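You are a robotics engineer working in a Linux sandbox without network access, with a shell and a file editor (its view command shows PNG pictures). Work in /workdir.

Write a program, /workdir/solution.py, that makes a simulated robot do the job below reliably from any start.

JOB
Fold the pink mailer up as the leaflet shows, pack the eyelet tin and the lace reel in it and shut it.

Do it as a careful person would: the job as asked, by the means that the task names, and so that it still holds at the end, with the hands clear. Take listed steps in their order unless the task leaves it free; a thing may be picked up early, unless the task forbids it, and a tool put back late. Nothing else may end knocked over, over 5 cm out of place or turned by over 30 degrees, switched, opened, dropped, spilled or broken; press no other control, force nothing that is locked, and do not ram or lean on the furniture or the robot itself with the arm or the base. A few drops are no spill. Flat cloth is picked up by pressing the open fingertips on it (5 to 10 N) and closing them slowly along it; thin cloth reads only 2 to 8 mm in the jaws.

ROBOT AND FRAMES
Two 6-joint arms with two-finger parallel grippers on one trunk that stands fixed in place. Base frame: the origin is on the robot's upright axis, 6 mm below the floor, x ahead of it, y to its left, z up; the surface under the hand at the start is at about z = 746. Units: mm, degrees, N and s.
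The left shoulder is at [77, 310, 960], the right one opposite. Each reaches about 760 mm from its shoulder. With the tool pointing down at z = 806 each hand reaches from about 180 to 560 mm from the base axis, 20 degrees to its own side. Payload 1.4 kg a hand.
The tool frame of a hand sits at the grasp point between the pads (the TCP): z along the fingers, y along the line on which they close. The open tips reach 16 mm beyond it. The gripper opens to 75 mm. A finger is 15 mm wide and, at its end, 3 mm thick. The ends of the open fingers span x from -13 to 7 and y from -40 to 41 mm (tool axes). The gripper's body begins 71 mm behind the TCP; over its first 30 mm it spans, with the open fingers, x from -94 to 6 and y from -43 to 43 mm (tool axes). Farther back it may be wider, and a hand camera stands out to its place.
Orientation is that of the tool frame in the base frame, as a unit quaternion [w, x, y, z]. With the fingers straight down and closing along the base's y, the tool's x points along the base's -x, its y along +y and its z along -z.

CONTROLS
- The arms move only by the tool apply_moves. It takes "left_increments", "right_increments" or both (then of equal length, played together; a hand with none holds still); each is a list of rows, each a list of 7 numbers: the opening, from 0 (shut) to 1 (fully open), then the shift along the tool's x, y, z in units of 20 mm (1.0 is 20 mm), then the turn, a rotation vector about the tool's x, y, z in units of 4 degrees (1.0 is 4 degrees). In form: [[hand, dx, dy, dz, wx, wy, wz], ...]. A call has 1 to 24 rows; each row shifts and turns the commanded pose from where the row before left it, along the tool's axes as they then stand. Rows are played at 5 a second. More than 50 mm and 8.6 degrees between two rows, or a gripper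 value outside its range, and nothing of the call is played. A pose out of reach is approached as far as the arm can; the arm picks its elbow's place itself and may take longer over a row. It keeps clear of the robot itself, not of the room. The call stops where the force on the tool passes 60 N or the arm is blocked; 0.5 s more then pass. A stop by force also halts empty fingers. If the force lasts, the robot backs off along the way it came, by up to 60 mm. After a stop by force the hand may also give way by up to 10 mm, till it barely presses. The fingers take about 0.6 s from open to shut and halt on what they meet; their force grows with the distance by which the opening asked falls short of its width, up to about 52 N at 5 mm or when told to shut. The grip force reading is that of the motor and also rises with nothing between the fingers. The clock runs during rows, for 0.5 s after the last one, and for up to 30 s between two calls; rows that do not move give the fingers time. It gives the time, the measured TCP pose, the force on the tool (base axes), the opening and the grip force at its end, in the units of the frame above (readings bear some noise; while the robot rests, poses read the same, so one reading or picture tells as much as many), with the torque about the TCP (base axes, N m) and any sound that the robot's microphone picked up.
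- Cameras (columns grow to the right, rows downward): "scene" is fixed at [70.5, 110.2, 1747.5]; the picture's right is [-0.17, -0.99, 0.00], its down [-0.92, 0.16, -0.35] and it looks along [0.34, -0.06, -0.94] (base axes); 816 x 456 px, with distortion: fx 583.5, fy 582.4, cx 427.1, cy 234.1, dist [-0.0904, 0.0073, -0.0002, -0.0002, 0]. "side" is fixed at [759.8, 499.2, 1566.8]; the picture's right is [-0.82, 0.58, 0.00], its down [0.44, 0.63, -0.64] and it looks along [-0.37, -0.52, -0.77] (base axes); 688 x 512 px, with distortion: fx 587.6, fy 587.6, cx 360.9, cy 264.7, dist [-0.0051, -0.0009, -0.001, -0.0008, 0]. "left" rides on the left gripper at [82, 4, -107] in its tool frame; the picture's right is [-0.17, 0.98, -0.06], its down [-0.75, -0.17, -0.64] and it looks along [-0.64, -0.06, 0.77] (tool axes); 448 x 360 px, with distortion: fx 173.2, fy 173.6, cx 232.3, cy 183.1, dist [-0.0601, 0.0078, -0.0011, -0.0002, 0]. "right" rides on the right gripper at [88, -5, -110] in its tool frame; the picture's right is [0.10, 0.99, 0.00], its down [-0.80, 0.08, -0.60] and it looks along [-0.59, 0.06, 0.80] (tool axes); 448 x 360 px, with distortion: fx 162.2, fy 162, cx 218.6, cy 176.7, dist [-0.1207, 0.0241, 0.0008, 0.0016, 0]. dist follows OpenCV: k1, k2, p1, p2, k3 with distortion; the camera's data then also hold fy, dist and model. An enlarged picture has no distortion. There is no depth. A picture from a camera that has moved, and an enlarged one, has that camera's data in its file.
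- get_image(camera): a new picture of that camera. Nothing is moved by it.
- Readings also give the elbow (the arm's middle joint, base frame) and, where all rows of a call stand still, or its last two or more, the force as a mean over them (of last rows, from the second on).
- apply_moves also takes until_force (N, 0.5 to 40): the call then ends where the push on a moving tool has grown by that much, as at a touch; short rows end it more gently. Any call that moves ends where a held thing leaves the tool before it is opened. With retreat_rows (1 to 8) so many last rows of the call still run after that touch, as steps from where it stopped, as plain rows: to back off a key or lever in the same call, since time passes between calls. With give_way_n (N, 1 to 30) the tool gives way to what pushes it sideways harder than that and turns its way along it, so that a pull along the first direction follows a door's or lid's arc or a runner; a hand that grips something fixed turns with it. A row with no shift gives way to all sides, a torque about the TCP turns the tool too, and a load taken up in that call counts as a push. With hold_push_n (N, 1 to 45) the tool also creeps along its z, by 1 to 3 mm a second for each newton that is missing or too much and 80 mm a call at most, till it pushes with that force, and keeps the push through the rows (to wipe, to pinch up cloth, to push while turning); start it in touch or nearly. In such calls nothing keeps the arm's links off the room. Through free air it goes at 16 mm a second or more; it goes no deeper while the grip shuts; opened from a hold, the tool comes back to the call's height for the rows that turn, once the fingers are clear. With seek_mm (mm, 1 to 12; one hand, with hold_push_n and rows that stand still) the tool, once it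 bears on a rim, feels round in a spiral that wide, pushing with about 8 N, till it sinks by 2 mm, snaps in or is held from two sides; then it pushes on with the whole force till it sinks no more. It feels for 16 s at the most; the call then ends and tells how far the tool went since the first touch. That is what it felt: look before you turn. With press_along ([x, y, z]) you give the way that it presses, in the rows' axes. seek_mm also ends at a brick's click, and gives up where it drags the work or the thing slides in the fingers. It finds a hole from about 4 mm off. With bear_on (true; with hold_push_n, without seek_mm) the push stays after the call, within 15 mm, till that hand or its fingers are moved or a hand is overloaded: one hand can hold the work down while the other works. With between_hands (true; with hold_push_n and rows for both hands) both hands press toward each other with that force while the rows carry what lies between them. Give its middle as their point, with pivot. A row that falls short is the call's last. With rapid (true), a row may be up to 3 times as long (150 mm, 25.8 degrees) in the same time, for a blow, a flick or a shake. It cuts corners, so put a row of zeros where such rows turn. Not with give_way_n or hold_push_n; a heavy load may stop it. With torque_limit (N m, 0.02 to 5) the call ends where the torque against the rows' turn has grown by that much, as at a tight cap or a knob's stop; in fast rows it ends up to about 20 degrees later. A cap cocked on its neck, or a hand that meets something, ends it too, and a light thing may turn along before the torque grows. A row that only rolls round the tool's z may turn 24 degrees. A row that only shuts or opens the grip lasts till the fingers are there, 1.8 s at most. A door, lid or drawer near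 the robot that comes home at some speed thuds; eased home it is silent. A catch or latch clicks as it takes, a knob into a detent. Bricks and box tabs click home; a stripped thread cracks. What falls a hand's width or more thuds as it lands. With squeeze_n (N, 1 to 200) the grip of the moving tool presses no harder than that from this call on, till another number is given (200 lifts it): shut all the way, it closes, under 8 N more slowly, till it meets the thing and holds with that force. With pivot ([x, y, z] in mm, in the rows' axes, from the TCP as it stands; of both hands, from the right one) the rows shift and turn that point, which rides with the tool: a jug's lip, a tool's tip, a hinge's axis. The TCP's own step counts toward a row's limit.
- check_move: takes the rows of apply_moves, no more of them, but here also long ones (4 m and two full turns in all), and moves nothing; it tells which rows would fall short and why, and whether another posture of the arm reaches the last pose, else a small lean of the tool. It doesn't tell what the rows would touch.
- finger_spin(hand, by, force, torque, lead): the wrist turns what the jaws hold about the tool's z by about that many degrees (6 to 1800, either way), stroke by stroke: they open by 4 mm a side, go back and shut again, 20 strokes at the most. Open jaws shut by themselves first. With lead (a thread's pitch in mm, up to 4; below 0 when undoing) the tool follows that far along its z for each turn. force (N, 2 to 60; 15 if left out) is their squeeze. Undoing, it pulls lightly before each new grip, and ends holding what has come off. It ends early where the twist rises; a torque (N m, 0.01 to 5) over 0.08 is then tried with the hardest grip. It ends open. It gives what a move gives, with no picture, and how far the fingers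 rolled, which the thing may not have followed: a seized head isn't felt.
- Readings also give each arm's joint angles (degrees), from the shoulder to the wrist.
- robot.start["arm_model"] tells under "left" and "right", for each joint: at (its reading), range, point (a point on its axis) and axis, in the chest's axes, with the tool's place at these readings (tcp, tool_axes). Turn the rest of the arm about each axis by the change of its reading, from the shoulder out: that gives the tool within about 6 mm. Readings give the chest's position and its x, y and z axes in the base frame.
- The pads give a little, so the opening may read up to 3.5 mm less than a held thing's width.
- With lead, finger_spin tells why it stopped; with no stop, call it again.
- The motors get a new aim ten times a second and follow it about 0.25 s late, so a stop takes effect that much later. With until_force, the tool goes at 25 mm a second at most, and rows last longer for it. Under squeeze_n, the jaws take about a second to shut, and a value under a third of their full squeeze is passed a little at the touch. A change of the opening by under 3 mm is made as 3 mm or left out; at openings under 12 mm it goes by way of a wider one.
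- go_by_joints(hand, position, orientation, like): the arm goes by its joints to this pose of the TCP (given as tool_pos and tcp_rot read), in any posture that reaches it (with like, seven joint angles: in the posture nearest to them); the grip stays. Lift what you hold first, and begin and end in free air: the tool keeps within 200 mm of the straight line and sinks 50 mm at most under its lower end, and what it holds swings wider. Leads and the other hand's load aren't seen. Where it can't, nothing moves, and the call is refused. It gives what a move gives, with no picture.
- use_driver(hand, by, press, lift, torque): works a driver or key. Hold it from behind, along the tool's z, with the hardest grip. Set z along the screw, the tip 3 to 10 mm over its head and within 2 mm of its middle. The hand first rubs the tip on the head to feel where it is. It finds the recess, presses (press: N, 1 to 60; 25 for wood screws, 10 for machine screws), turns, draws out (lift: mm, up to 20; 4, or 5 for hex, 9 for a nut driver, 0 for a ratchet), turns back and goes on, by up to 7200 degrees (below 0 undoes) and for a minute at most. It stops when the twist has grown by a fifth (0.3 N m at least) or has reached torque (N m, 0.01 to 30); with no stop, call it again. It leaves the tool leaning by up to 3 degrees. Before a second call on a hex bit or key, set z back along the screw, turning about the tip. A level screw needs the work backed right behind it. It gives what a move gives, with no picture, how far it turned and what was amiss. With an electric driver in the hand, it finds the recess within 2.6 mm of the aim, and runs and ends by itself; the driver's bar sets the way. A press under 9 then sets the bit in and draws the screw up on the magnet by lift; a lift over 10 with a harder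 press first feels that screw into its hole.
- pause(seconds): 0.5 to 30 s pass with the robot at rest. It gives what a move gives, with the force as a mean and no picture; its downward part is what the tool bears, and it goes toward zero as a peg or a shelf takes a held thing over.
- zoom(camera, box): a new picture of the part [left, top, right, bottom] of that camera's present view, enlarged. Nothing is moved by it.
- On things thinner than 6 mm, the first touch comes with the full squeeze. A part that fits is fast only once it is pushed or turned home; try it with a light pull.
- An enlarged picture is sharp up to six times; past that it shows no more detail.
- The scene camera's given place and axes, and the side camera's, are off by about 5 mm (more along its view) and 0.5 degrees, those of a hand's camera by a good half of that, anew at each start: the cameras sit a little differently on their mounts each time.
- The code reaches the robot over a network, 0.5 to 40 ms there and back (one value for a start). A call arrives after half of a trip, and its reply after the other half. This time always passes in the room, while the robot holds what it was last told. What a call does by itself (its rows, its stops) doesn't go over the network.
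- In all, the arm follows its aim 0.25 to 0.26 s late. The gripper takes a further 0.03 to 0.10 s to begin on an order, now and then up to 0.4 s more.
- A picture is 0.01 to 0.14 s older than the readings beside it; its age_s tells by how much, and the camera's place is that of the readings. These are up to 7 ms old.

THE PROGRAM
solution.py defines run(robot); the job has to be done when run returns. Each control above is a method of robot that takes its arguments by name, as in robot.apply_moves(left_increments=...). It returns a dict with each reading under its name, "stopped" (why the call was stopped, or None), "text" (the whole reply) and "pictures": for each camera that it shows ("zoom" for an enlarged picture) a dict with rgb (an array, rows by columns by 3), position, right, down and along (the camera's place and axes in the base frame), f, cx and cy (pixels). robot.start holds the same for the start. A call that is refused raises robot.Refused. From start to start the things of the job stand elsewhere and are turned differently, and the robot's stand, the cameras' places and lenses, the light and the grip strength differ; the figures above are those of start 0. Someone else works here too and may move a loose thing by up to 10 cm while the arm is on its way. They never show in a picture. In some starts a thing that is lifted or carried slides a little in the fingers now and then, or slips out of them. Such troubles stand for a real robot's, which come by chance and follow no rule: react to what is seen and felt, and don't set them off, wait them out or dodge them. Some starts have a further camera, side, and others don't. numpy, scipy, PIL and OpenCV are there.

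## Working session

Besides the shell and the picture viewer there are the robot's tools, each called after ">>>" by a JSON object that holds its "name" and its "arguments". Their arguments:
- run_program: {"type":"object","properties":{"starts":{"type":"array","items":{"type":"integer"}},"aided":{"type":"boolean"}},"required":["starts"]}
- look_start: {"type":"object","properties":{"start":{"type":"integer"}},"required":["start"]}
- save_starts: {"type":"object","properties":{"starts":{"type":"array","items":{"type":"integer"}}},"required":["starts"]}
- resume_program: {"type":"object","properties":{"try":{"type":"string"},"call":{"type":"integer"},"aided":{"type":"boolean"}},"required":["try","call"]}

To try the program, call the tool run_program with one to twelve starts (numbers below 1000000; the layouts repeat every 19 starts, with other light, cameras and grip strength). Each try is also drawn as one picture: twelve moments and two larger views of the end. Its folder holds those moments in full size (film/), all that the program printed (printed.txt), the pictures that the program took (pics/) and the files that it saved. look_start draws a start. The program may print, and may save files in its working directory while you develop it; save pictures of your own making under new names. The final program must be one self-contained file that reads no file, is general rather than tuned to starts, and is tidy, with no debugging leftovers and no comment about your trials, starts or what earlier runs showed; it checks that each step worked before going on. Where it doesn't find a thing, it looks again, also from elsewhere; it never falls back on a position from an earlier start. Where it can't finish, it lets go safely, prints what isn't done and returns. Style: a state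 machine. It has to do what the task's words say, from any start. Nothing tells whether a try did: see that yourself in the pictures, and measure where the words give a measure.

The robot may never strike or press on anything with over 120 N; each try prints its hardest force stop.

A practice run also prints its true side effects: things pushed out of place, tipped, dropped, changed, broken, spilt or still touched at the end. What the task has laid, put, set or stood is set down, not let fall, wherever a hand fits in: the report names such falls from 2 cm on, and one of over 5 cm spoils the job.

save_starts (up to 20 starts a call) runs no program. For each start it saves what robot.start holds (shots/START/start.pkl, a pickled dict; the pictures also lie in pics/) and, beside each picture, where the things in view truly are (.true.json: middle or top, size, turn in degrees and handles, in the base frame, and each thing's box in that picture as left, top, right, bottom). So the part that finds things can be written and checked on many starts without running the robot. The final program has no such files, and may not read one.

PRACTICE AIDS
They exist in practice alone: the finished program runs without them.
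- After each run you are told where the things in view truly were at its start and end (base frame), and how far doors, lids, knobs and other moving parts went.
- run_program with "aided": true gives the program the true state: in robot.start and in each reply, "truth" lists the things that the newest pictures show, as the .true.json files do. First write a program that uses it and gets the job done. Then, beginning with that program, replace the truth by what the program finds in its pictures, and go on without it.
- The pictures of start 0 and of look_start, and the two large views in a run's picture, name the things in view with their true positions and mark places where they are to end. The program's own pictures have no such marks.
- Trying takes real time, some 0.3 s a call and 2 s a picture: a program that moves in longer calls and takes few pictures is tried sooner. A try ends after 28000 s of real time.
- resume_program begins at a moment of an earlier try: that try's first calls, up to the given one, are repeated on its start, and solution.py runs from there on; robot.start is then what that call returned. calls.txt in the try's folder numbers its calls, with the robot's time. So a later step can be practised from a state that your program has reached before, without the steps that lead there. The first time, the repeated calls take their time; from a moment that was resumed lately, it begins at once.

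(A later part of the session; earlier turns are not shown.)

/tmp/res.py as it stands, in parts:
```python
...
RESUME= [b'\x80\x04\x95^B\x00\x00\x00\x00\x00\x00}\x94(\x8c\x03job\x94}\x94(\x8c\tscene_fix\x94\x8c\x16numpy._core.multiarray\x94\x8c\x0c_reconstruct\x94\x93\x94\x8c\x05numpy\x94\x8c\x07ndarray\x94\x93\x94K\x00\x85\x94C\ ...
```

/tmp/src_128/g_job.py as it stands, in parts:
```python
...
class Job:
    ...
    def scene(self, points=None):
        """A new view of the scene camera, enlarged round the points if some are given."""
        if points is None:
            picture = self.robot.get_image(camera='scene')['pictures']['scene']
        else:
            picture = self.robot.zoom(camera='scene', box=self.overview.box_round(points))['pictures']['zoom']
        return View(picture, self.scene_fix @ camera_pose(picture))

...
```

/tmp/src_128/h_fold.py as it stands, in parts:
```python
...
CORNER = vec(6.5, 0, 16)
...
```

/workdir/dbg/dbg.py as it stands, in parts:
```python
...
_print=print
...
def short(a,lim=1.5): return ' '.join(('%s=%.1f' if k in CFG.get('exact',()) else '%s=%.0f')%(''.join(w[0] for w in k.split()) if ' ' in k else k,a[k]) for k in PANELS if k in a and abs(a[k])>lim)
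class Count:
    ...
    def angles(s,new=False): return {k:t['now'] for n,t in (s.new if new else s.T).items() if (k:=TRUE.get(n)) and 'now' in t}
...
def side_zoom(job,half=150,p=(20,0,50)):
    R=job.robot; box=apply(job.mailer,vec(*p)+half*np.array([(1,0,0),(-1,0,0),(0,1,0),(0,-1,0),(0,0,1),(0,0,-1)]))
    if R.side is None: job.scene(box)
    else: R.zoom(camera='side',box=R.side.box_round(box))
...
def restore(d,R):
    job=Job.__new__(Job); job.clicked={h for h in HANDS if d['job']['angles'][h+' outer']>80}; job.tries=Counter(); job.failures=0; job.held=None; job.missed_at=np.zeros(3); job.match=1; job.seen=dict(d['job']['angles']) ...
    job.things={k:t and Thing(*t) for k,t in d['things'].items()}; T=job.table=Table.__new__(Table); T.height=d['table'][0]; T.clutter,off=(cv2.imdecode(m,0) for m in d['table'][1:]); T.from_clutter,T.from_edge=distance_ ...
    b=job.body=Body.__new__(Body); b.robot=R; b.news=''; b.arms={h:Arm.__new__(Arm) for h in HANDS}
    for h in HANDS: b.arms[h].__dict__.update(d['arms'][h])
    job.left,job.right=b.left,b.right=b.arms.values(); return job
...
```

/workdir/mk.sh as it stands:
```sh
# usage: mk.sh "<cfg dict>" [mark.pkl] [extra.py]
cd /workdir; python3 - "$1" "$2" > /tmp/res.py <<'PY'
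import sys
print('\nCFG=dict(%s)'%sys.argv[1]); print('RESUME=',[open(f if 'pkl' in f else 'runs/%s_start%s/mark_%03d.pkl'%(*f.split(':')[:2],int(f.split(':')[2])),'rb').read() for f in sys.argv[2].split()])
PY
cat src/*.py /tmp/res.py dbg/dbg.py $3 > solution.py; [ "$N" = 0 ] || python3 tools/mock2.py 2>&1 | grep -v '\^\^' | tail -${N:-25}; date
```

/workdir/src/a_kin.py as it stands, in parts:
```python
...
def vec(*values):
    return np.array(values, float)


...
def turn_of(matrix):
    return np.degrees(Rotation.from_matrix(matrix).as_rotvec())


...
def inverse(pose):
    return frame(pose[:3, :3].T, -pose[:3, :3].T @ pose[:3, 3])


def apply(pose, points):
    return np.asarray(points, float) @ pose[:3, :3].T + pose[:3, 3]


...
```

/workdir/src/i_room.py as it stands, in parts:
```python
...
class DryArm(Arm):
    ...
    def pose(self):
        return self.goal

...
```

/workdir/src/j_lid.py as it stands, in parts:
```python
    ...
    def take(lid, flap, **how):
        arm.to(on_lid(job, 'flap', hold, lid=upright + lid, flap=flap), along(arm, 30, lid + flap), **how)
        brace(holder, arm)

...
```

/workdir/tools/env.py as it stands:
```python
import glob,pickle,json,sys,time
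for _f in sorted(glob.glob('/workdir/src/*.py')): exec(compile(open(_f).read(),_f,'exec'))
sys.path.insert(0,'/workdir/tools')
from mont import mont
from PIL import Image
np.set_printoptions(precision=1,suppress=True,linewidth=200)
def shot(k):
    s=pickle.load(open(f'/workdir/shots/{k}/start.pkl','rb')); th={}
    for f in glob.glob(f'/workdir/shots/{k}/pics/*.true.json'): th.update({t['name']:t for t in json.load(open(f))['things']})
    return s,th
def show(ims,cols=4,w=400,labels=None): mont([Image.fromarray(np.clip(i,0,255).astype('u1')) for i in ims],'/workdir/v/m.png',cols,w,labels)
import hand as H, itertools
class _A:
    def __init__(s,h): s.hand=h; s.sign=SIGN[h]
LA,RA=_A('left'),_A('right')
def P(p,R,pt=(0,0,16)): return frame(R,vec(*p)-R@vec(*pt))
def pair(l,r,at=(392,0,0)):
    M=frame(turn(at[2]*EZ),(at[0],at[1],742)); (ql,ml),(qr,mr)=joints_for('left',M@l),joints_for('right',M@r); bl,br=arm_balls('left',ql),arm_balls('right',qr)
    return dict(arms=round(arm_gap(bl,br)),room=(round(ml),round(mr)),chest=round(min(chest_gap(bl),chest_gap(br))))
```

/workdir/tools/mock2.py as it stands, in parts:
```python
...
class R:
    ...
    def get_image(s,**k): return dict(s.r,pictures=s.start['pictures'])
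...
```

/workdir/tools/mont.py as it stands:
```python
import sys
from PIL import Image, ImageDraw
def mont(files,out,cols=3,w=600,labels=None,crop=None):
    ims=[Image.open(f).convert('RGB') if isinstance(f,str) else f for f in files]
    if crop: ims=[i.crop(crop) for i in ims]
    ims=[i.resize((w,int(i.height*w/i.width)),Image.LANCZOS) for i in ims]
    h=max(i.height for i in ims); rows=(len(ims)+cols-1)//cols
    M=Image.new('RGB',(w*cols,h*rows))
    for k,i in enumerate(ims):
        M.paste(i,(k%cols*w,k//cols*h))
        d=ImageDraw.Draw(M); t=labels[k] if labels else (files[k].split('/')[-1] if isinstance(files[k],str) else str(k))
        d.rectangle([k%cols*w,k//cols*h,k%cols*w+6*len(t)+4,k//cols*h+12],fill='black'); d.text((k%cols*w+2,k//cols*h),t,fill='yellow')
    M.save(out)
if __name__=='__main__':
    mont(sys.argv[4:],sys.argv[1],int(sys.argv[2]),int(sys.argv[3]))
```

```bash
cd /workdir && ls runs/133_start240/pics | grep -v json | head -50 | tr '\n' ' '; ls runs | awk -F_start '{print $1, $2, $2%19}' | awk '$3==12' | tr '\n' ';'
```

```text
000_left.png 000_right.png 000_scene.png 000_side.png 002_scene.png 004_zoom.png 006_left.png 009_left.png 011_left.png 013_left.png 015_left.png 018_left.png 020_left.png 022_left.png 025_left.png 027_left.png 029_left.png 032_zoom.png 034_right.png 037_right.png 039_right.png 041_right.png 043_right.png 046_right.png 048_right.png 051_right.png 053_right.png 055_right.png 058_right.png 060_zoom.png 061_scene.png 063_zoom.png 064_left.png 065_right.png 069_left.png 076_zoom.png 077_left.png 078_right.png 100_zoom.png 101_left.png 102_right.png 111_zoom.png 112_left.png 113_right.png 131_zoom.png 132_left.png 133_right.png 144_zoom.png 145_left.png 146_right.png # Notes (mailer task)
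088 12 12;091 12 12;093 12 12;100 31 12;101 31 12;104 31 12;105 50 12;127 202 12;133 240 12;
```

```bash
cd /workdir && cat tools/sum.py tools/ends.py tools/mock2.py; ls tools x | tr '\n' ' '
```

```text
"""compact summary. args: run-prefix [from] [to]"""
import sys,re,glob
lo,hi=(int(a) for a in (sys.argv[2:]+['0','9999'][len(sys.argv)-2:]))
for d in sorted(glob.glob('/workdir/runs/%s%s/'%(sys.argv[1],'' if 'start' in sys.argv[1] else '*'))):
    print('##',d.split('/')[-2],open(d+'printed.txt').read().strip()[-260:]); out=[]
    for blk in open(d+'log.txt').read().split('MARK ')[1:]:
        L=blk.split('\n'); n=int(L[0].split()[0])
        if not lo<=n<=hi: continue
        t=re.sub(r' t=\d+','',L[0])
        for l in L[1:]:
            if l.startswith('TROUBLE'): t+=' in '+'>'.join(re.findall(r"\('(\w+)',",l)[1:])
            elif l.startswith('  see'):
                l=re.sub(r'see \d+','=>',l)
                if 'TRUE' in l:
                    a,b=l.split(' TRUE'); b=re.sub(r' [lr][fb]e=(8[89]|90)\b','',b); l=a+(' TRUE' if '=' in b else '')+b
                t+=re.sub(r'POSE \[ *-?[0-2]\. +-?[0-2]\. +-?\d\.\] -?[01] ','',l)
            elif l.startswith('  thing'): t+=re.sub(r'thing \d+','',l) if 'err' in l or 'LOST' in l or n==0 else ''
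            elif l.startswith('  TEXT'): t+=' '+re.sub(r'TEXT \d+','',l)[:70]
            elif l.startswith('  choose'): t+=re.sub(r'choose \w+','|',l)
            elif re.match(r'[a-z ]+: ',l): t+=' !!'+l.split(':',1)[1][:90]
        for a,b in ((r'.stops so far: \d.,? ?',''),(r'\[\] ?',''),(r' +',' '),(' the ',' '),(r'\.( |\])',r'\1'),(' m=10',''),(r' \ds\b',''),("'",''),('left','L'),('right','R'),(', ',','),(r'\[ ','['),(' wall',''),(' mailer',''),('look for things','seek'),(' =>',''),('heard: ','')): t=re.sub(a,b,t)
        out.append(t.strip())
    print('; '.join(out))
"""end views of a run: last zoom (cropped round the mailer) + last left/right hand views"""
import sys,glob,json,numpy as np
sys.path.insert(0,'/workdir/tools')
from mont import *
ims=[];lab=[]
def crop(f,p,half):
    j=json.load(open(f[:-4]+'.json')); d=np.array(p)-j['position']; z=d@j['along']; u,v=j['cx']+j['f']*(d@j['right'])/z,j['cy']+j['f']*(d@j['down'])/z; h=half*j['f']/z
    return Image.open(f).convert('RGB').crop((u-h,v-h,u+h,v+h)).resize((220,220),Image.LANCZOS)
for d in sorted(glob.glob('/workdir/runs/%s_start*'%sys.argv[1])):
    for c in ('zoom','left','right'):
        f=sorted(glob.glob(d+'/pics/*_%s.png'%c))[-1]; ims.append(crop(f,(385,-30,775),135)); lab.append(d.split('start')[1]+' '+c)
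mont(ims,'/workdir/v/m.png',6,220,lab)
"""dry run of solution.py: kinematic checks and clearances. args: layout number or mark.pkl"""
import sys,pickle,os,traceback,json,glob; sys.path[:0]=['/workdir','/workdir/tools']; ARG=(sys.argv[1:] or ['3'])[0]; PK=os.path.abspath(ARG) if 'pkl' in ARG else None; K=0 if PK else int(ARG); os.chdir('/tmp'); os.environ['OMP_NUM_THREADS']='1'
import solution as S, numpy as np, hand as H
from scipy.spatial.transform import Rotation
if PK: S.RESUME=[open(PK,'rb').read()]
QUIET=os.environ.get('Q')
S.print=lambda *a,**k: print(*a) if a[0] in('TROUBLE','  choose') or ': ' in a[0] else None
class R:
    Refused=FloatingPointError
    def __init__(s):
        s.start=pickle.load(open(f'/workdir/shots/{K}/start.pkl','rb')); s.r={k:v for k,v in s.start.items() if k!='pictures'}; s.r['text']=''; s.T={h:S.reading(s.r,h) for h in S.HANDS}; s.t=0
    def apply_moves(s,**k):
        s.r=dict(s.r); s.t+=.5+.2*max(len(k.get(h+'_increments',[])) for h in S.HANDS)
        for h,a in S.JOB.body.arms.items():
            T=S.chain(h,a.q)[0]; q=Rotation.from_matrix(T[:3,:3]).as_quat(); s.r[h+'_tcp_rot']=[q[3],*q[:3]]; s.r[h+'_tool_pos']=T[:3,3]; s.r[h+'_gripper_width']=a.grip or (46 if 'pack' in S.CUR else 0)
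        return s.r
    def pause(s,seconds): s.t+=seconds; return s.r
    def get_image(s,**k): return dict(s.r,pictures=s.start['pictures'])
    def zoom(s,camera,box): return dict(s.r,pictures={'zoom':s.start['pictures'][camera]})
_p=S._play; SEEN=set()
def play(b,**o):
    job=S.JOB; worst={}; paths=[[q for *_,q in a.queue] or [a.q] for a in b.arms.values()]
    for i in range(max(map(len,paths))): worst['arms']=min(worst.get('arms',99),S.arm_gap(*(a.balls(2*q-a.read_joints(q)[0]) for a,p in zip(b.arms.values(),paths) for q in [p[min(i,len(p)-1)]])))
    for h,a in b.arms.items():
        for e in a.queue:
            aim,g,q=e; qt=q+(a.errors*S.error_causes(h,q)).sum(0); P=S.inverse(job.mailer)@a.stand@S.chain(h,qt)[0]; qa,room=S.joints_for(h,aim); fast=id(aim) in FAST
            m=H.gaps(P,round(g/3)*3,job.angles,tip=17 if fast else -10) if fast or not QUIET else {'low':99}; m['low']-=15; m['chest']=S.chest_gap(S.arm_balls(h,qa))-22; m['room']=room+3
            mid,rad=a.balls(qt); m['clutter']=(job.table.gaps(mid)-rad).min()+12
            for k,v in m.items(): k=h[0]+' '+k+'!'*(fast and k in S.PANELS); worst[k]=min(worst.get(k,99),v)
    w={k:round(v) for k,v in worst.items() if v<3 and (S.CUR,k) not in SEEN}; SEEN.update((S.CUR,k) for k in w)
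    if w: print('  warn',' '.join('%s:%d'%(f.name,f.lineno) for f in traceback.extract_stack() if f.name not in('play','<module>','run','<lambda>','work','perform')),w)
    _p(b,**o)
FAST={}; _to=S.Arm.to
def to(a,*x,**k):
    n=len(a.queue); _to(a,*x,**k)
    if k.get('pace')==40 and type(a) is S.Arm: FAST.update({id(e[0]):e for e in a.queue[n:]})
S.Arm.to=to
S._play=play; S.Body.check_apart=lambda s:None; S.Arm.holds=lambda *a:True; S.peek=lambda *a:None; S.mark=lambda j,n:(None if QUIET and n in S.STATES else print(n),setattr(S,'CUR',n))
S.Job.see_mailer=lambda j,*m:(j.mailer,j.angles,1,j.overview); S.find_thing=lambda v,t,n,*a:S.JOB.things[n]
def survey(job):
    th={t['name']:t for f in glob.glob(f'/workdir/shots/{K}/pics/*.true.json') for t in json.load(open(f))['things']}; m=th['pink mailer']; v=job.overview=job.scene()
    M,_=S.find_flat_blank(v,S.vec(400,0),m['centre'][2]); job.table=S.Table(v,M); job.set_mailer(M); job.calibrated_at=M[:3,3]
    for n in job.things: t=job.things[n]=S.Thing(1,S.vec(*(th[n]['centre']+M[:3,3]-m['centre'])[:2],job.table.height),th[n]['yaw'],1); job.table.free(t.place)
    S.park(job.body,job.left,job.right)
S.STATES['find the blank']=S.STATES['find the blank']._replace(act=survey)
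S.calibrate=lambda job,m:setattr(job,'calibrated_at',m[:3,3])
r=R(); S.run(r); print('mock time',round(r.t))
tools: calchk.py cols.py cols2.py dark.py ed.py ends.py env.py ev.py ev2.py ev3.py evcmp.py evshow.py first.py flatfit.py gl.py gl2.py grid.py hand.py looks.py map.py mock.py mock2.py mont.py packs.py sum.py t1.py t10.py t11.py t12.py t13.py t14.py t15.py t16.py t17.py t18.py t19.py t2.py t20.py t21.py t22.py t23.py t3.py t4.py t5.py t6.py t7.py t8.py t9.py tin.py tr.py window.py  x: body.py chest.py ear1.py edge.py endpeek.py f1.py f2.py gap.py hs.py l1.py lidx.py noprep.py reach.py slide.py 
```

```bash
cd /workdir; cat tools/map.py; N=0 sh mk.sh "trace=('shut the lid','crease'),cams=('side',),zoom=(230,(0,80,50))"
```

```text
exec(open('/workdir/tools/env.py').read())
ims=[]
for a in sys.argv[1:]:
    r,s,n=a.split(':'); d=pickle.load(open('runs/%s_start%s/mark_%03d.pkl'%(r,s,int(n)),'rb')); c,off=(cv2.imdecode(m,0) for m in d['table'][1:])
    im=np.dstack([255-100*off-120*c,255-100*off-120*c,255-100*off]).astype('u1'); P=placed_panels(d['job']['mailer'],d['job']['angles'])
    for x in range(200,800,100): im[int((x-140)/2)]=(0,160,0)
    im[:,280]=(0,160,0)
    for T,(*_,o) in zip(P,PANELS.values()): cv2.polylines(im,[np.round(TABLE_PLAN.cells(apply(T,o))).astype('i4')],True,(255,0,0))
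    for t in d['things'].values():
        if t: cv2.circle(im,tuple(int(v) for v in TABLE_PLAN.cells(t[1][None])[0]),14,(255,0,255),2)
    ims.append(im[::-1,::-1])
show(ims,2,500)
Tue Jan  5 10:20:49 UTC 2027
```

>>> {"name": "run_program", "arguments": {"starts": [240], "aided": true}}

```text
start 240: the program ran to its end; ended at 1015 s after 502 calls; force stops 0; side effects: none; picture: runs/134_start240/film.png
truly, at the start (base frame, mm): pink mailer middle [338.0, -62.0, 732.0], turned -134.0 degrees; eyelet tin middle [591.0, 62.0, 738.0], turned 179.0 degrees; pink mailer inside top [341.0, -65.0, 733.0], turned -134.0 degrees; lace reel middle [296.0, -293.0, 740.0], turned -140.0 degrees; spacer strip middle [371.0, 462.0, 739.0], turned 16.0 degrees; spacer strip middle [399.0, 409.0, 739.0], turned -16.0 degrees; spacer strip middle [387.0, 364.0, 732.0], turned -15.0 degrees; pink mailer right back ear middle [328.0, -185.0, 732.0], turned to 0.0 degrees (shut 90.0, open 0.0); spacer strip middle [423.0, 499.0, 743.0], turned -15.0 degrees; pink mailer right lid wing middle [390.0, -235.0, 732.0], turned to 0.0 degrees (shut 90.0, open 0.0); book page middle [379.0, 266.0, 744.0], turned -105.0 degrees; pink mailer right wall top middle [239.0, -165.0, 732.0], turned to -0.0 degrees (shut 90.0, open 0.0); board rest middle [416.0, 516.0, 736.0], turned 18.0 degrees; pink mailer right inner wall middle [217.0, -189.0, 732.0], turned to -0.0 degrees (shut 90.0, open 0.0); pink mailer right outer wall middle [263.0, -141.0, 732.0], turned to -0.0 degrees (shut 90.0, open 0.0); spacer strip middle [406.0, 566.0, 743.0], turned -47.0 degrees
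truly, at the end (base frame, mm): pink mailer middle [381.0, -28.0, 732.0], turned -90.0 degrees; eyelet tin middle [386.0, 0.0, 741.0], turned 178.0 degrees; pink mailer inside top [385.0, -28.0, 733.0], turned -90.0 degrees; lace reel middle [383.0, -57.0, 743.0], turned 171.0 degrees; book page middle [462.0, 244.0, 744.0], turned -105.0 degrees; board rest middle [421.0, 255.0, 735.0], turned -105.0 degrees; book page middle [379.0, 266.0, 744.0], turned -105.0 degrees; pink mailer left wall top middle [381.0, 47.0, 793.0], turned to 94.8 degrees (shut 90.0, open 0.0); pink mailer right wall top middle [381.0, -103.0, 793.0], turned to 86.8 degrees (shut 90.0, open 0.0); thumb nut middle [552.0, 201.0, 736.0], turned 52.0 degrees; pink mailer left outer wall middle [381.0, 51.0, 763.0], turned to 89.6 degrees (shut 90.0, open 0.0); pink mailer left back ear middle [408.0, 47.0, 760.0], turned to 89.4 degrees (shut 90.0, open 0.0); pink mailer right outer wall middle [381.0, -106.0, 763.0], turned to 89.6 degrees (shut 90.0, open 0.0); pink mailer right back ear middle [408.0, -103.0, 760.0], turned to 89.4 degrees (shut 90.0, open 0.0); pink mailer left inner wall middle [381.0, 43.0, 763.0], turned to 84.5 degrees (shut 90.0, open 0.0); spacer strip middle [387.0, 364.0, 732.0], turned -15.0 degrees
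truly, parts that move: pink mailer right back ear turns from 90 (shut) to 0 (open) degrees: 0 at the start, 0 to 172 on the way, 89.4 at the end; pink mailer right lid wing turns from 90 (shut) to 0 (open) degrees: 0 at the start, -0.8 to 166.2 on the way, 95.5 at the end; pink mailer right wall top turns from 90 (shut) to 0 (open) degrees: -0 at the start, -0 to 98.8 on the way, 86.8 at the end; pink mailer right inner wall turns from 90 (shut) to 0 (open) degrees: -0 at the start, -0 to 110 on the way, 92.5 at the end; pink mailer right outer wall turns from 90 (shut) to 0 (open) degrees: -0 at the start, -0 to 90.7 on the way, 89.6 at the end; pink mailer left inner wall turns from 90 (shut) to 0 (open) degrees: -0 at the start, -0 to 106.4 on the way, 84.5 at the end; pink mailer left wall top turns from 90 (shut) to 0 (open) degrees: -0 at the start, -0 to 95.4 on the way, 94.8 at the end; pink mailer left outer wall turns from 90 (shut) to 0 (open) degrees: -0 at the start, -0 to 91.4 on the way, 89.6 at the end
left: [] front=89 back=91 lid=89 flap=91 lfe=89 lbe=89 lw=98 lo=90 lt=95 li=84 rfe=90 rbe=89 rw=96 ro=90 rt=87 ri=92
```

```bash
cd /workdir && cp v/solution_133.py solution.py; python3 tools/sum.py 134_start240 330 | fold -w 230; awk '/MARK.*crease/,0' runs/134_start240/log.txt | cut -c1-190 | sed 's/ lfe=.*//' | head -70; ls runs/134_start240/mark* | tail -6
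```

```text
## 134_start240 left: [] front=89 back=91 lid=89 flap=91 lfe=89 lbe=89 lw=98 lo=90 lt=95 li=84 rfe=90 rbe=89 rw=96 ro=90 rt=87 ri=92
331 pack eyelet tin | L h-13 l35 w38 a0 tin 0.82 [617 156] 168 err [1 -3] (409,-25,-1); 345 pack lace reel | R h51 l35 w51 a0 (409,-27,-0); 359 fold L wing (413,-24,-1) lw=101; 379 fold R wing (416,-26,-1) rw=100; 399 crease tuck 
flap (416,-18,-2) flap=54 TRUE rw=96 | (390,-30,0); 425 shift | (L,None) (394,-33,-0) TRUE rw=96; 434 shut lid [stopped in row 5 (R hand): held thing L tool; (392,-27,0) lid=87 flap=101; 494 press lid home (392,-28,0) lid=87; 502 
end
MARK 399 crease the tuck flap t=873
press_on l -11,74,61 off 5,-1,3 F 0.0,0.0,-1.0 w54 |     ==  401 [-2.  1.  0.] 1  front=90 back=90
press_on l -11,76,61 off 3,-3,3 F 0.0,0.0,-1.0 w54 |     ==  403 [-2.  1.  0.] 1  front=90 back=90
press_on l -11,77,61 off 2,-4,2 F 0.0,0.0,-1.0 w54 |     ==  405 [-2.  1.  0.] 0  front=90 back=90
press_on l -11,79,61 off 2,-5,2 F 0.0,0.0,-1.0 w54 |     ==  407 [-2.  2.  0.] 0  front=90 back=90
press_on l -11,80,61 off 4,-4,3 F 0.0,0.0,-1.0 w54 |     ==  409 [-2.  2.  0.] 0  front=90 back=90
press_on l -11,80,61 off -2,-3,-3 F 0.0,-1.0,-17.0 w54 |     ==  411 [-2.  2.  0.] 0  front=90 back=90
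take_lid r 46,-25,191 off 2,-1,4 F 0.0,0.0,0.0 w60 |     ==  413 [-2.  3.  0.] 0  front=90 back=90
pinch r 46,-25,191 off 1,-1,-1 F 0.0,0.0,0.0 w2 |     ==  415 [-2.  3.  0.] 0  front=90 back=90
crease_f l -11,80,61 off -3,-3,-4 F -0.6,0.0,-17.0 w54 | r 27,-25,162 off -1,-2,0 F 1.2,-0.0,0.0 w2 |     ==  417 [-1.  3.  0.] 1  front=90 back=88 lid=-4 flap=84
crease_f l -11,80,61 off -2,-3,-3 F 0.0,0.0,-17.0 w54 | r -18,-125,212 off 0,1,4 F 0.0,0.0,0.0 w45 |     ==  420 [-1.  3.  0.] 1  front=90 back=90 lid=2 flap=48
  see 425 (416,-18,-2) flap=54 TRUE
  choose best_spot (390,-30,0) m=10 0s
MARK 425 shift the mailer t=917
  choose shift_mailer ('left', None) m=10 0s
  see 434 (394,-33,-0)  TRUE rw=96
MARK 434 shut the lid t=937
press_on l -11,74,61 off 2,-3,1 F 0.0,0.0,-1.0 w54 |     ==  436 [-1.  1.  0.] 1  front=90 back=90 flap=48
press_on l -11,77,61 off 1,-3,2 F 0.0,0.0,-1.0 w54 |     ==  438 [-2.  2.  0.] 1  front=90 back=90 flap=48
press_on l -11,77,61 off -3,-1,-3 F -0.0,-1.0,-17.0 w54 |     ==  440 [-2.  3.  0.] 1  front=90 back=90 flap=48
tuck_fla r 28,12,195 off 0,-3,3 F 0.0,0.0,0.0 w40 |     ==  442 [-2.  3.  0.] 1  front=90 back=90 flap=48
lead l -11,77,61 off -3,-1,-4 F -0.2,0.0,-17.0 w54 | r -6,12,164 off 6,-6,-2 F 0.5,0.0,-3.3 w41 |     ==  444 [-2.  3.  0.] 1  front=90 back=91 lid=8 flap=69
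lead l -11,77,61 off -2,-0,-4 F -0.4,-0.0,-17.0 w54 | r -28,12,143 off 9,-6,2 F 0.8,0.0,-3.1 w48 |     ==  446 [-2.  3.  0.] 1  front=90 back=91 lid=18 flap=81
lead l -11,77,61 off -2,-0,-4 F -0.3,-0.0,-17.0 w54 | r -38,12,126 off 4,-6,1 F 0.7,0.0,-3.2 w57 |     ==  448 [-2.  3.  0.] 1  front=90 back=91 lid=30 flap=84
lead l -11,77,61 off -2,-0,-3 F -0.3,-0.0,-17.0 w54 | r -35,12,119 off -3,-5,0 F 0.5,0.0,-3.2 w60 |     ==  450 [-2.  3.  0.] 1  front=90 back=91 lid=34 flap=88
lead l -11,77,61 off -2,-1,-3 F -0.4,-0.0,-17.0 w54 | r -32,12,115 off -5,-5,-1 F 0.8,0.0,-3.2 w60 |     ==  452 [-2.  3.  0.] 1  front=90 back=91 lid=35 flap=94
lead l -11,77,61 off -2,-1,-4 F -0.6,-0.0,-17.0 w54 | r -28,12,111 off -4,-5,-0 F 1.2,0.0,-3.2 w58 |     ==  454 [-2.  3.  0.] 1  front=90 back=91 lid=34 flap=103
lead l -11,77,61 off -3,-1,-3 F -0.8,-0.0,-17.0 w54 | r -23,12,108 off -3,-5,0 F 1.5,0.0,-3.1 w52 |     ==  456 [-2.  3.  0.] 1  front=90 back=91 lid=34 flap=112
lead l -11,77,61 off -3,-1,-4 F -0.9,-0.0,-17.0 w54 | r -21,12,107 off -3,-5,1 F 1.7,0.0,-3.1 w49 |     ==  458 [-2.  3.  0.] 1  front=90 back=91 lid=33 flap=116
  TEXT 459 ['stopped in row 5 (right hand): the held thing left the tool; the commanded pose is now the measured one']
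lead l -11,77,61 off -6,1,-5 F -0.7,-0.0,-17.0 w54 | r 18,12,95 off -1,-5,4 F 1.4,0.0,-3.0 w46 |     ==  461 [-2.  5.  0.] 1  front=90 back=91 lid=39 flap=116
lead l -11,77,61 off -6,1,-5 F -0.7,-0.0,-17.0 w54 | r 17,12,93 off -1,-5,4 F 1.4,0.0,-3.3 w46 |     ==  463 [-2.  5.  0.] 1  front=90 back=90 lid=43 flap=116
lead l -11,77,61 off -6,1,-5 F -0.7,-0.0,-17.0 w54 | r 15,12,91 off -2,-5,4 F 1.4,0.0,-3.5 w46 |     ==  465 [-2.  5.  0.] 1  front=90 back=90 lid=47 flap=115
lead l -11,77,61 off -6,1,-5 F -0.7,-0.0,-17.0 w54 | r 14,12,90 off -1,-5,3 F 1.4,0.0,-3.7 w46 |     ==  467 [-2.  5.  0.] 1  front=90 back=90 lid=50 flap=115
lead l -11,77,61 off -6,1,-5 F -0.7,-0.0,-17.0 w54 | r 12,12,88 off -2,-4,3 F 1.4,0.0,-3.8 w46 |     ==  469 [-2.  5.  0.] 1  front=90 back=89 lid=54 flap=115
lead l -11,77,61 off -7,1,-5 F -0.9,-0.0,-17.0 w54 | r 9,12,84 off -1,-3,2 F 1.7,0.0,-3.9 w46 |     ==  471 [-1.  5.  0.] 1  front=90 back=88 lid=61 flap=117
lead l -11,77,61 off -5,0,-4 F -0.9,-0.0,-17.0 w54 | r 8,12,82 off 1,-3,3 F 1.7,0.0,-4.0 w46 |     ==  473 [-1.  5.  0.] 1  front=90 back=88 lid=64 flap=118
lead l -11,77,61 off -5,1,-5 F -0.9,-0.0,-17.0 w54 | r 7,12,79 off 1,-2,4 F 1.7,0.0,-4.1 w46 |     ==  475 [-1.  5.  0.] 1  front=90 back=88 lid=64 flap=119
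lead l -11,77,61 off -3,1,-4 F -0.7,-0.0,-17.0 w54 | r 7,12,79 off 3,-5,4 F 1.5,0.0,-4.4 w46 |     ==  477 [-0.  5.  0.] 1  front=90 back=88 lid=65 flap=119
lead l -11,77,61 off -4,2,-5 F -0.6,-0.0,-17.0 w54 | r 7,12,79 off 3,-4,4 F 1.2,0.0,-4.6 w46 |     ==  479 [-0.  5.  0.] 1  front=90 back=88 lid=65 flap=119
lead l -11,77,61 off -4,3,-5 F -0.4,-0.0,-17.0 w54 | r 7,12,79 off 1,-2,4 F 0.9,0.0,-4.9 w46 |     ==  481 [-0.  5.  0.] 1  front=90 back=88 lid=65 flap=119
press l -11,77,61 off -2,1,-3 F 0.0,0.0,-12.0 w54 | r 6,12,77 off 9,-2,3 F 0.0,0.0,-5.8 w66 |     ==  483 [-0.  6.  0.] 1  front=90 back=88 lid=62 flap=104
shut_lid l -11,107,86 off -1,3,-8 F 0.0,0.0,0.0 w54 |     ==  485 [-1.  6.  0.] 1  front=90 back=90 lid=67 flap=104
press r 3,12,62 off 0,-4,-4 F 0.0,0.0,-10.5 w74 |     ==  487 [-5.  5.  0.] 1  front=89 back=91 lid=92 flap=88
  see 494 (392,-27,0) lid=87 flap=101 TRUE
MARK 494 press the lid home t=995
  see 502 (392,-28,0) lid=87
The mailer is folded, packed and shut.
MARK 502 end t=1015
runs/134_start240/mark_379.pkl
runs/134_start240/mark_399.pkl
runs/134_start240/mark_425.pkl
runs/134_start240/mark_434.pkl
runs/134_start240/mark_494.pkl
runs/134_start240/mark_502.pkl
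```

```bash
cd /workdir && ls runs/134_start240/pics | grep -v json | tail -62 | tr '\n' ' '; cat tools/env.py; python3 tools/map.py 134:240:399 134:240:434
```

```text
404_left.png 405_right.png 423_zoom.png 424_zoom.png 425_left.png 426_right.png 444_zoom.png 445_zoom.png 446_left.png 447_right.png 449_zoom.png 451_zoom.png 453_zoom.png 455_zoom.png 457_zoom.png 460_zoom.png 462_zoom.png 464_zoom.png 466_zoom.png 469_zoom.png 471_zoom.png 472_zoom.png 473_left.png 474_right.png 481_zoom.png 482_zoom.png 483_left.png 484_right.png 486_zoom.png 488_zoom.png 490_zoom.png 492_zoom.png 494_zoom.png 496_zoom.png 498_zoom.png 500_zoom.png 502_zoom.png 504_zoom.png 506_zoom.png 508_zoom.png 511_zoom.png 513_zoom.png 515_zoom.png 517_zoom.png 519_zoom.png 521_zoom.png 523_zoom.png 525_zoom.png 527_zoom.png 529_zoom.png 531_zoom.png 533_zoom.png 535_zoom.png 537_zoom.png 542_zoom.png 543_zoom.png 544_left.png 545_right.png 550_zoom.png 551_zoom.png 552_left.png 553_right.png import glob,pickle,json,sys,time
for _f in sorted(glob.glob('/workdir/src/*.py')): exec(compile(open(_f).read(),_f,'exec'))
sys.path.insert(0,'/workdir/tools')
from mont import mont
from PIL import Image
np.set_printoptions(precision=1,suppress=True,linewidth=200)
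def shot(k):
    s=pickle.load(open(f'/workdir/shots/{k}/start.pkl','rb')); th={}
    for f in glob.glob(f'/workdir/shots/{k}/pics/*.true.json'): th.update({t['name']:t for t in json.load(open(f))['things']})
    return s,th
def show(ims,cols=4,w=400,labels=None): mont([Image.fromarray(np.clip(i,0,255).astype('u1')) for i in ims],'/workdir/v/m.png',cols,w,labels)
import hand as H, itertools
class _A:
    def __init__(s,h): s.hand=h; s.sign=SIGN[h]
LA,RA=_A('left'),_A('right')
def P(p,R,pt=(0,0,16)): return frame(R,vec(*p)-R@vec(*pt))
def pair(l,r,at=(392,0,0)):
    M=frame(turn(at[2]*EZ),(at[0],at[1],742)); (ql,ml),(qr,mr)=joints_for('left',M@l),joints_for('right',M@r); bl,br=arm_balls('left',ql),arm_balls('right',qr)
    return dict(arms=round(arm_gap(bl,br)),room=(round(ml),round(mr)),chest=round(min(chest_gap(bl),chest_gap(br))))
```

View /workdir/v/m.png

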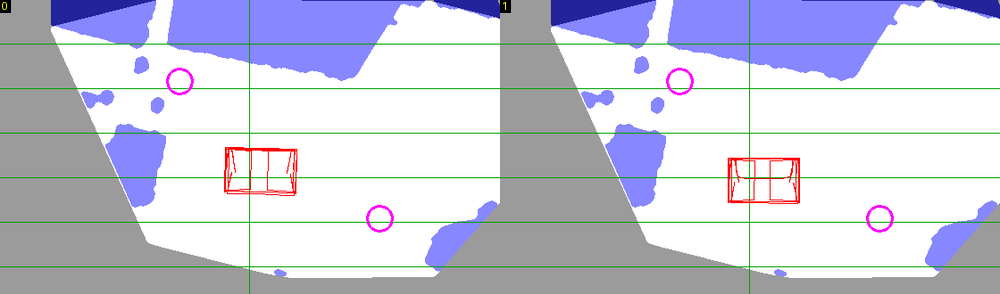

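```bash
cd /workdir && sed -n '360,396p' runs/133_start240/calls.txt | tr '\n' ';'; cat > x/peek240.py <<'E'

def run(robot):
    global JOB
    R=Count(robot); T0=dict(R.T)
    job=restore(pickle.loads(RESUME[0]),R); JOB=job; R.T.update(T0)
    job.body.take(dict(robot.start,text=''))
    for a in (job.left,job.right): a.commanded=a.read
    for half,p in ((230,(0,80,50)),(70,(-11,75,55)),(90,(-11,215,20))):
        side_zoom(job,half,p)
        job.scene(apply(job.mailer,vec(*p)+half*np.array([(1,0,0),(-1,0,0),(0,1,0),(0,-1,0)])))
    R.get_image(camera='left'); R.get_image(camera='right')
    M=R.pose(); a=job.left; P=inverse(M)@a.pose()
    _print('mailer',M[:3,3],turn_of(M[:3,:3])[2]); _print('corner',apply(P,CORNER),'cam',apply(P,(85,0,-115)),apply(a.pose(),(85,0,-115)),'z axis',P[:3,2])
    _print({k:v for k,v in robot.start.items() if k.startswith('left_')})
    _print([(t['name'],t['centre'],t.get('size'),t['yaw']) for t in R.get_image(camera='side')['truth'] if 'page' in t['name'] or 'rest' in t['name']])
    _print(short(R.angles()))
E
N=0 sh mk.sh "" "134:240:434" x/peek240.py
```

```text
360 843.0 s pause;361 848.5 s apply_moves;362 853.4 s apply_moves;363 853.5 s zoom;364 853.5 s get_image;365 853.5 s get_image;366 861.1 s apply_moves;367 862.6 s apply_moves;368 864.1 s apply_moves;369 868.9 s apply_moves;370 873.6 s apply_moves;371 877.0 s apply_moves;372 883.5 s pause;373 887.3 s apply_moves;374 891.9 s apply_moves;375 891.9 s zoom;376 891.9 s get_image;377 891.9 s get_image;378 899.4 s apply_moves;379 904.6 s apply_moves;380 905.5 s apply_moves;381 908.5 s apply_moves;382 913.2 s apply_moves;383 913.2 s zoom;384 913.3 s get_image;385 913.3 s get_image;386 920.5 s apply_moves;387 922.3 s apply_moves;388 923.9 s apply_moves;389 928.4 s apply_moves;390 930.5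 s apply_moves;391 931.4 s apply_moves;392 932.6 s apply_moves;393 933.6 s apply_moves;394 935.0 s apply_moves;395 935.7 s apply_moves;396 937.9 s apply_moves;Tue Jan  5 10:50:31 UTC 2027
```

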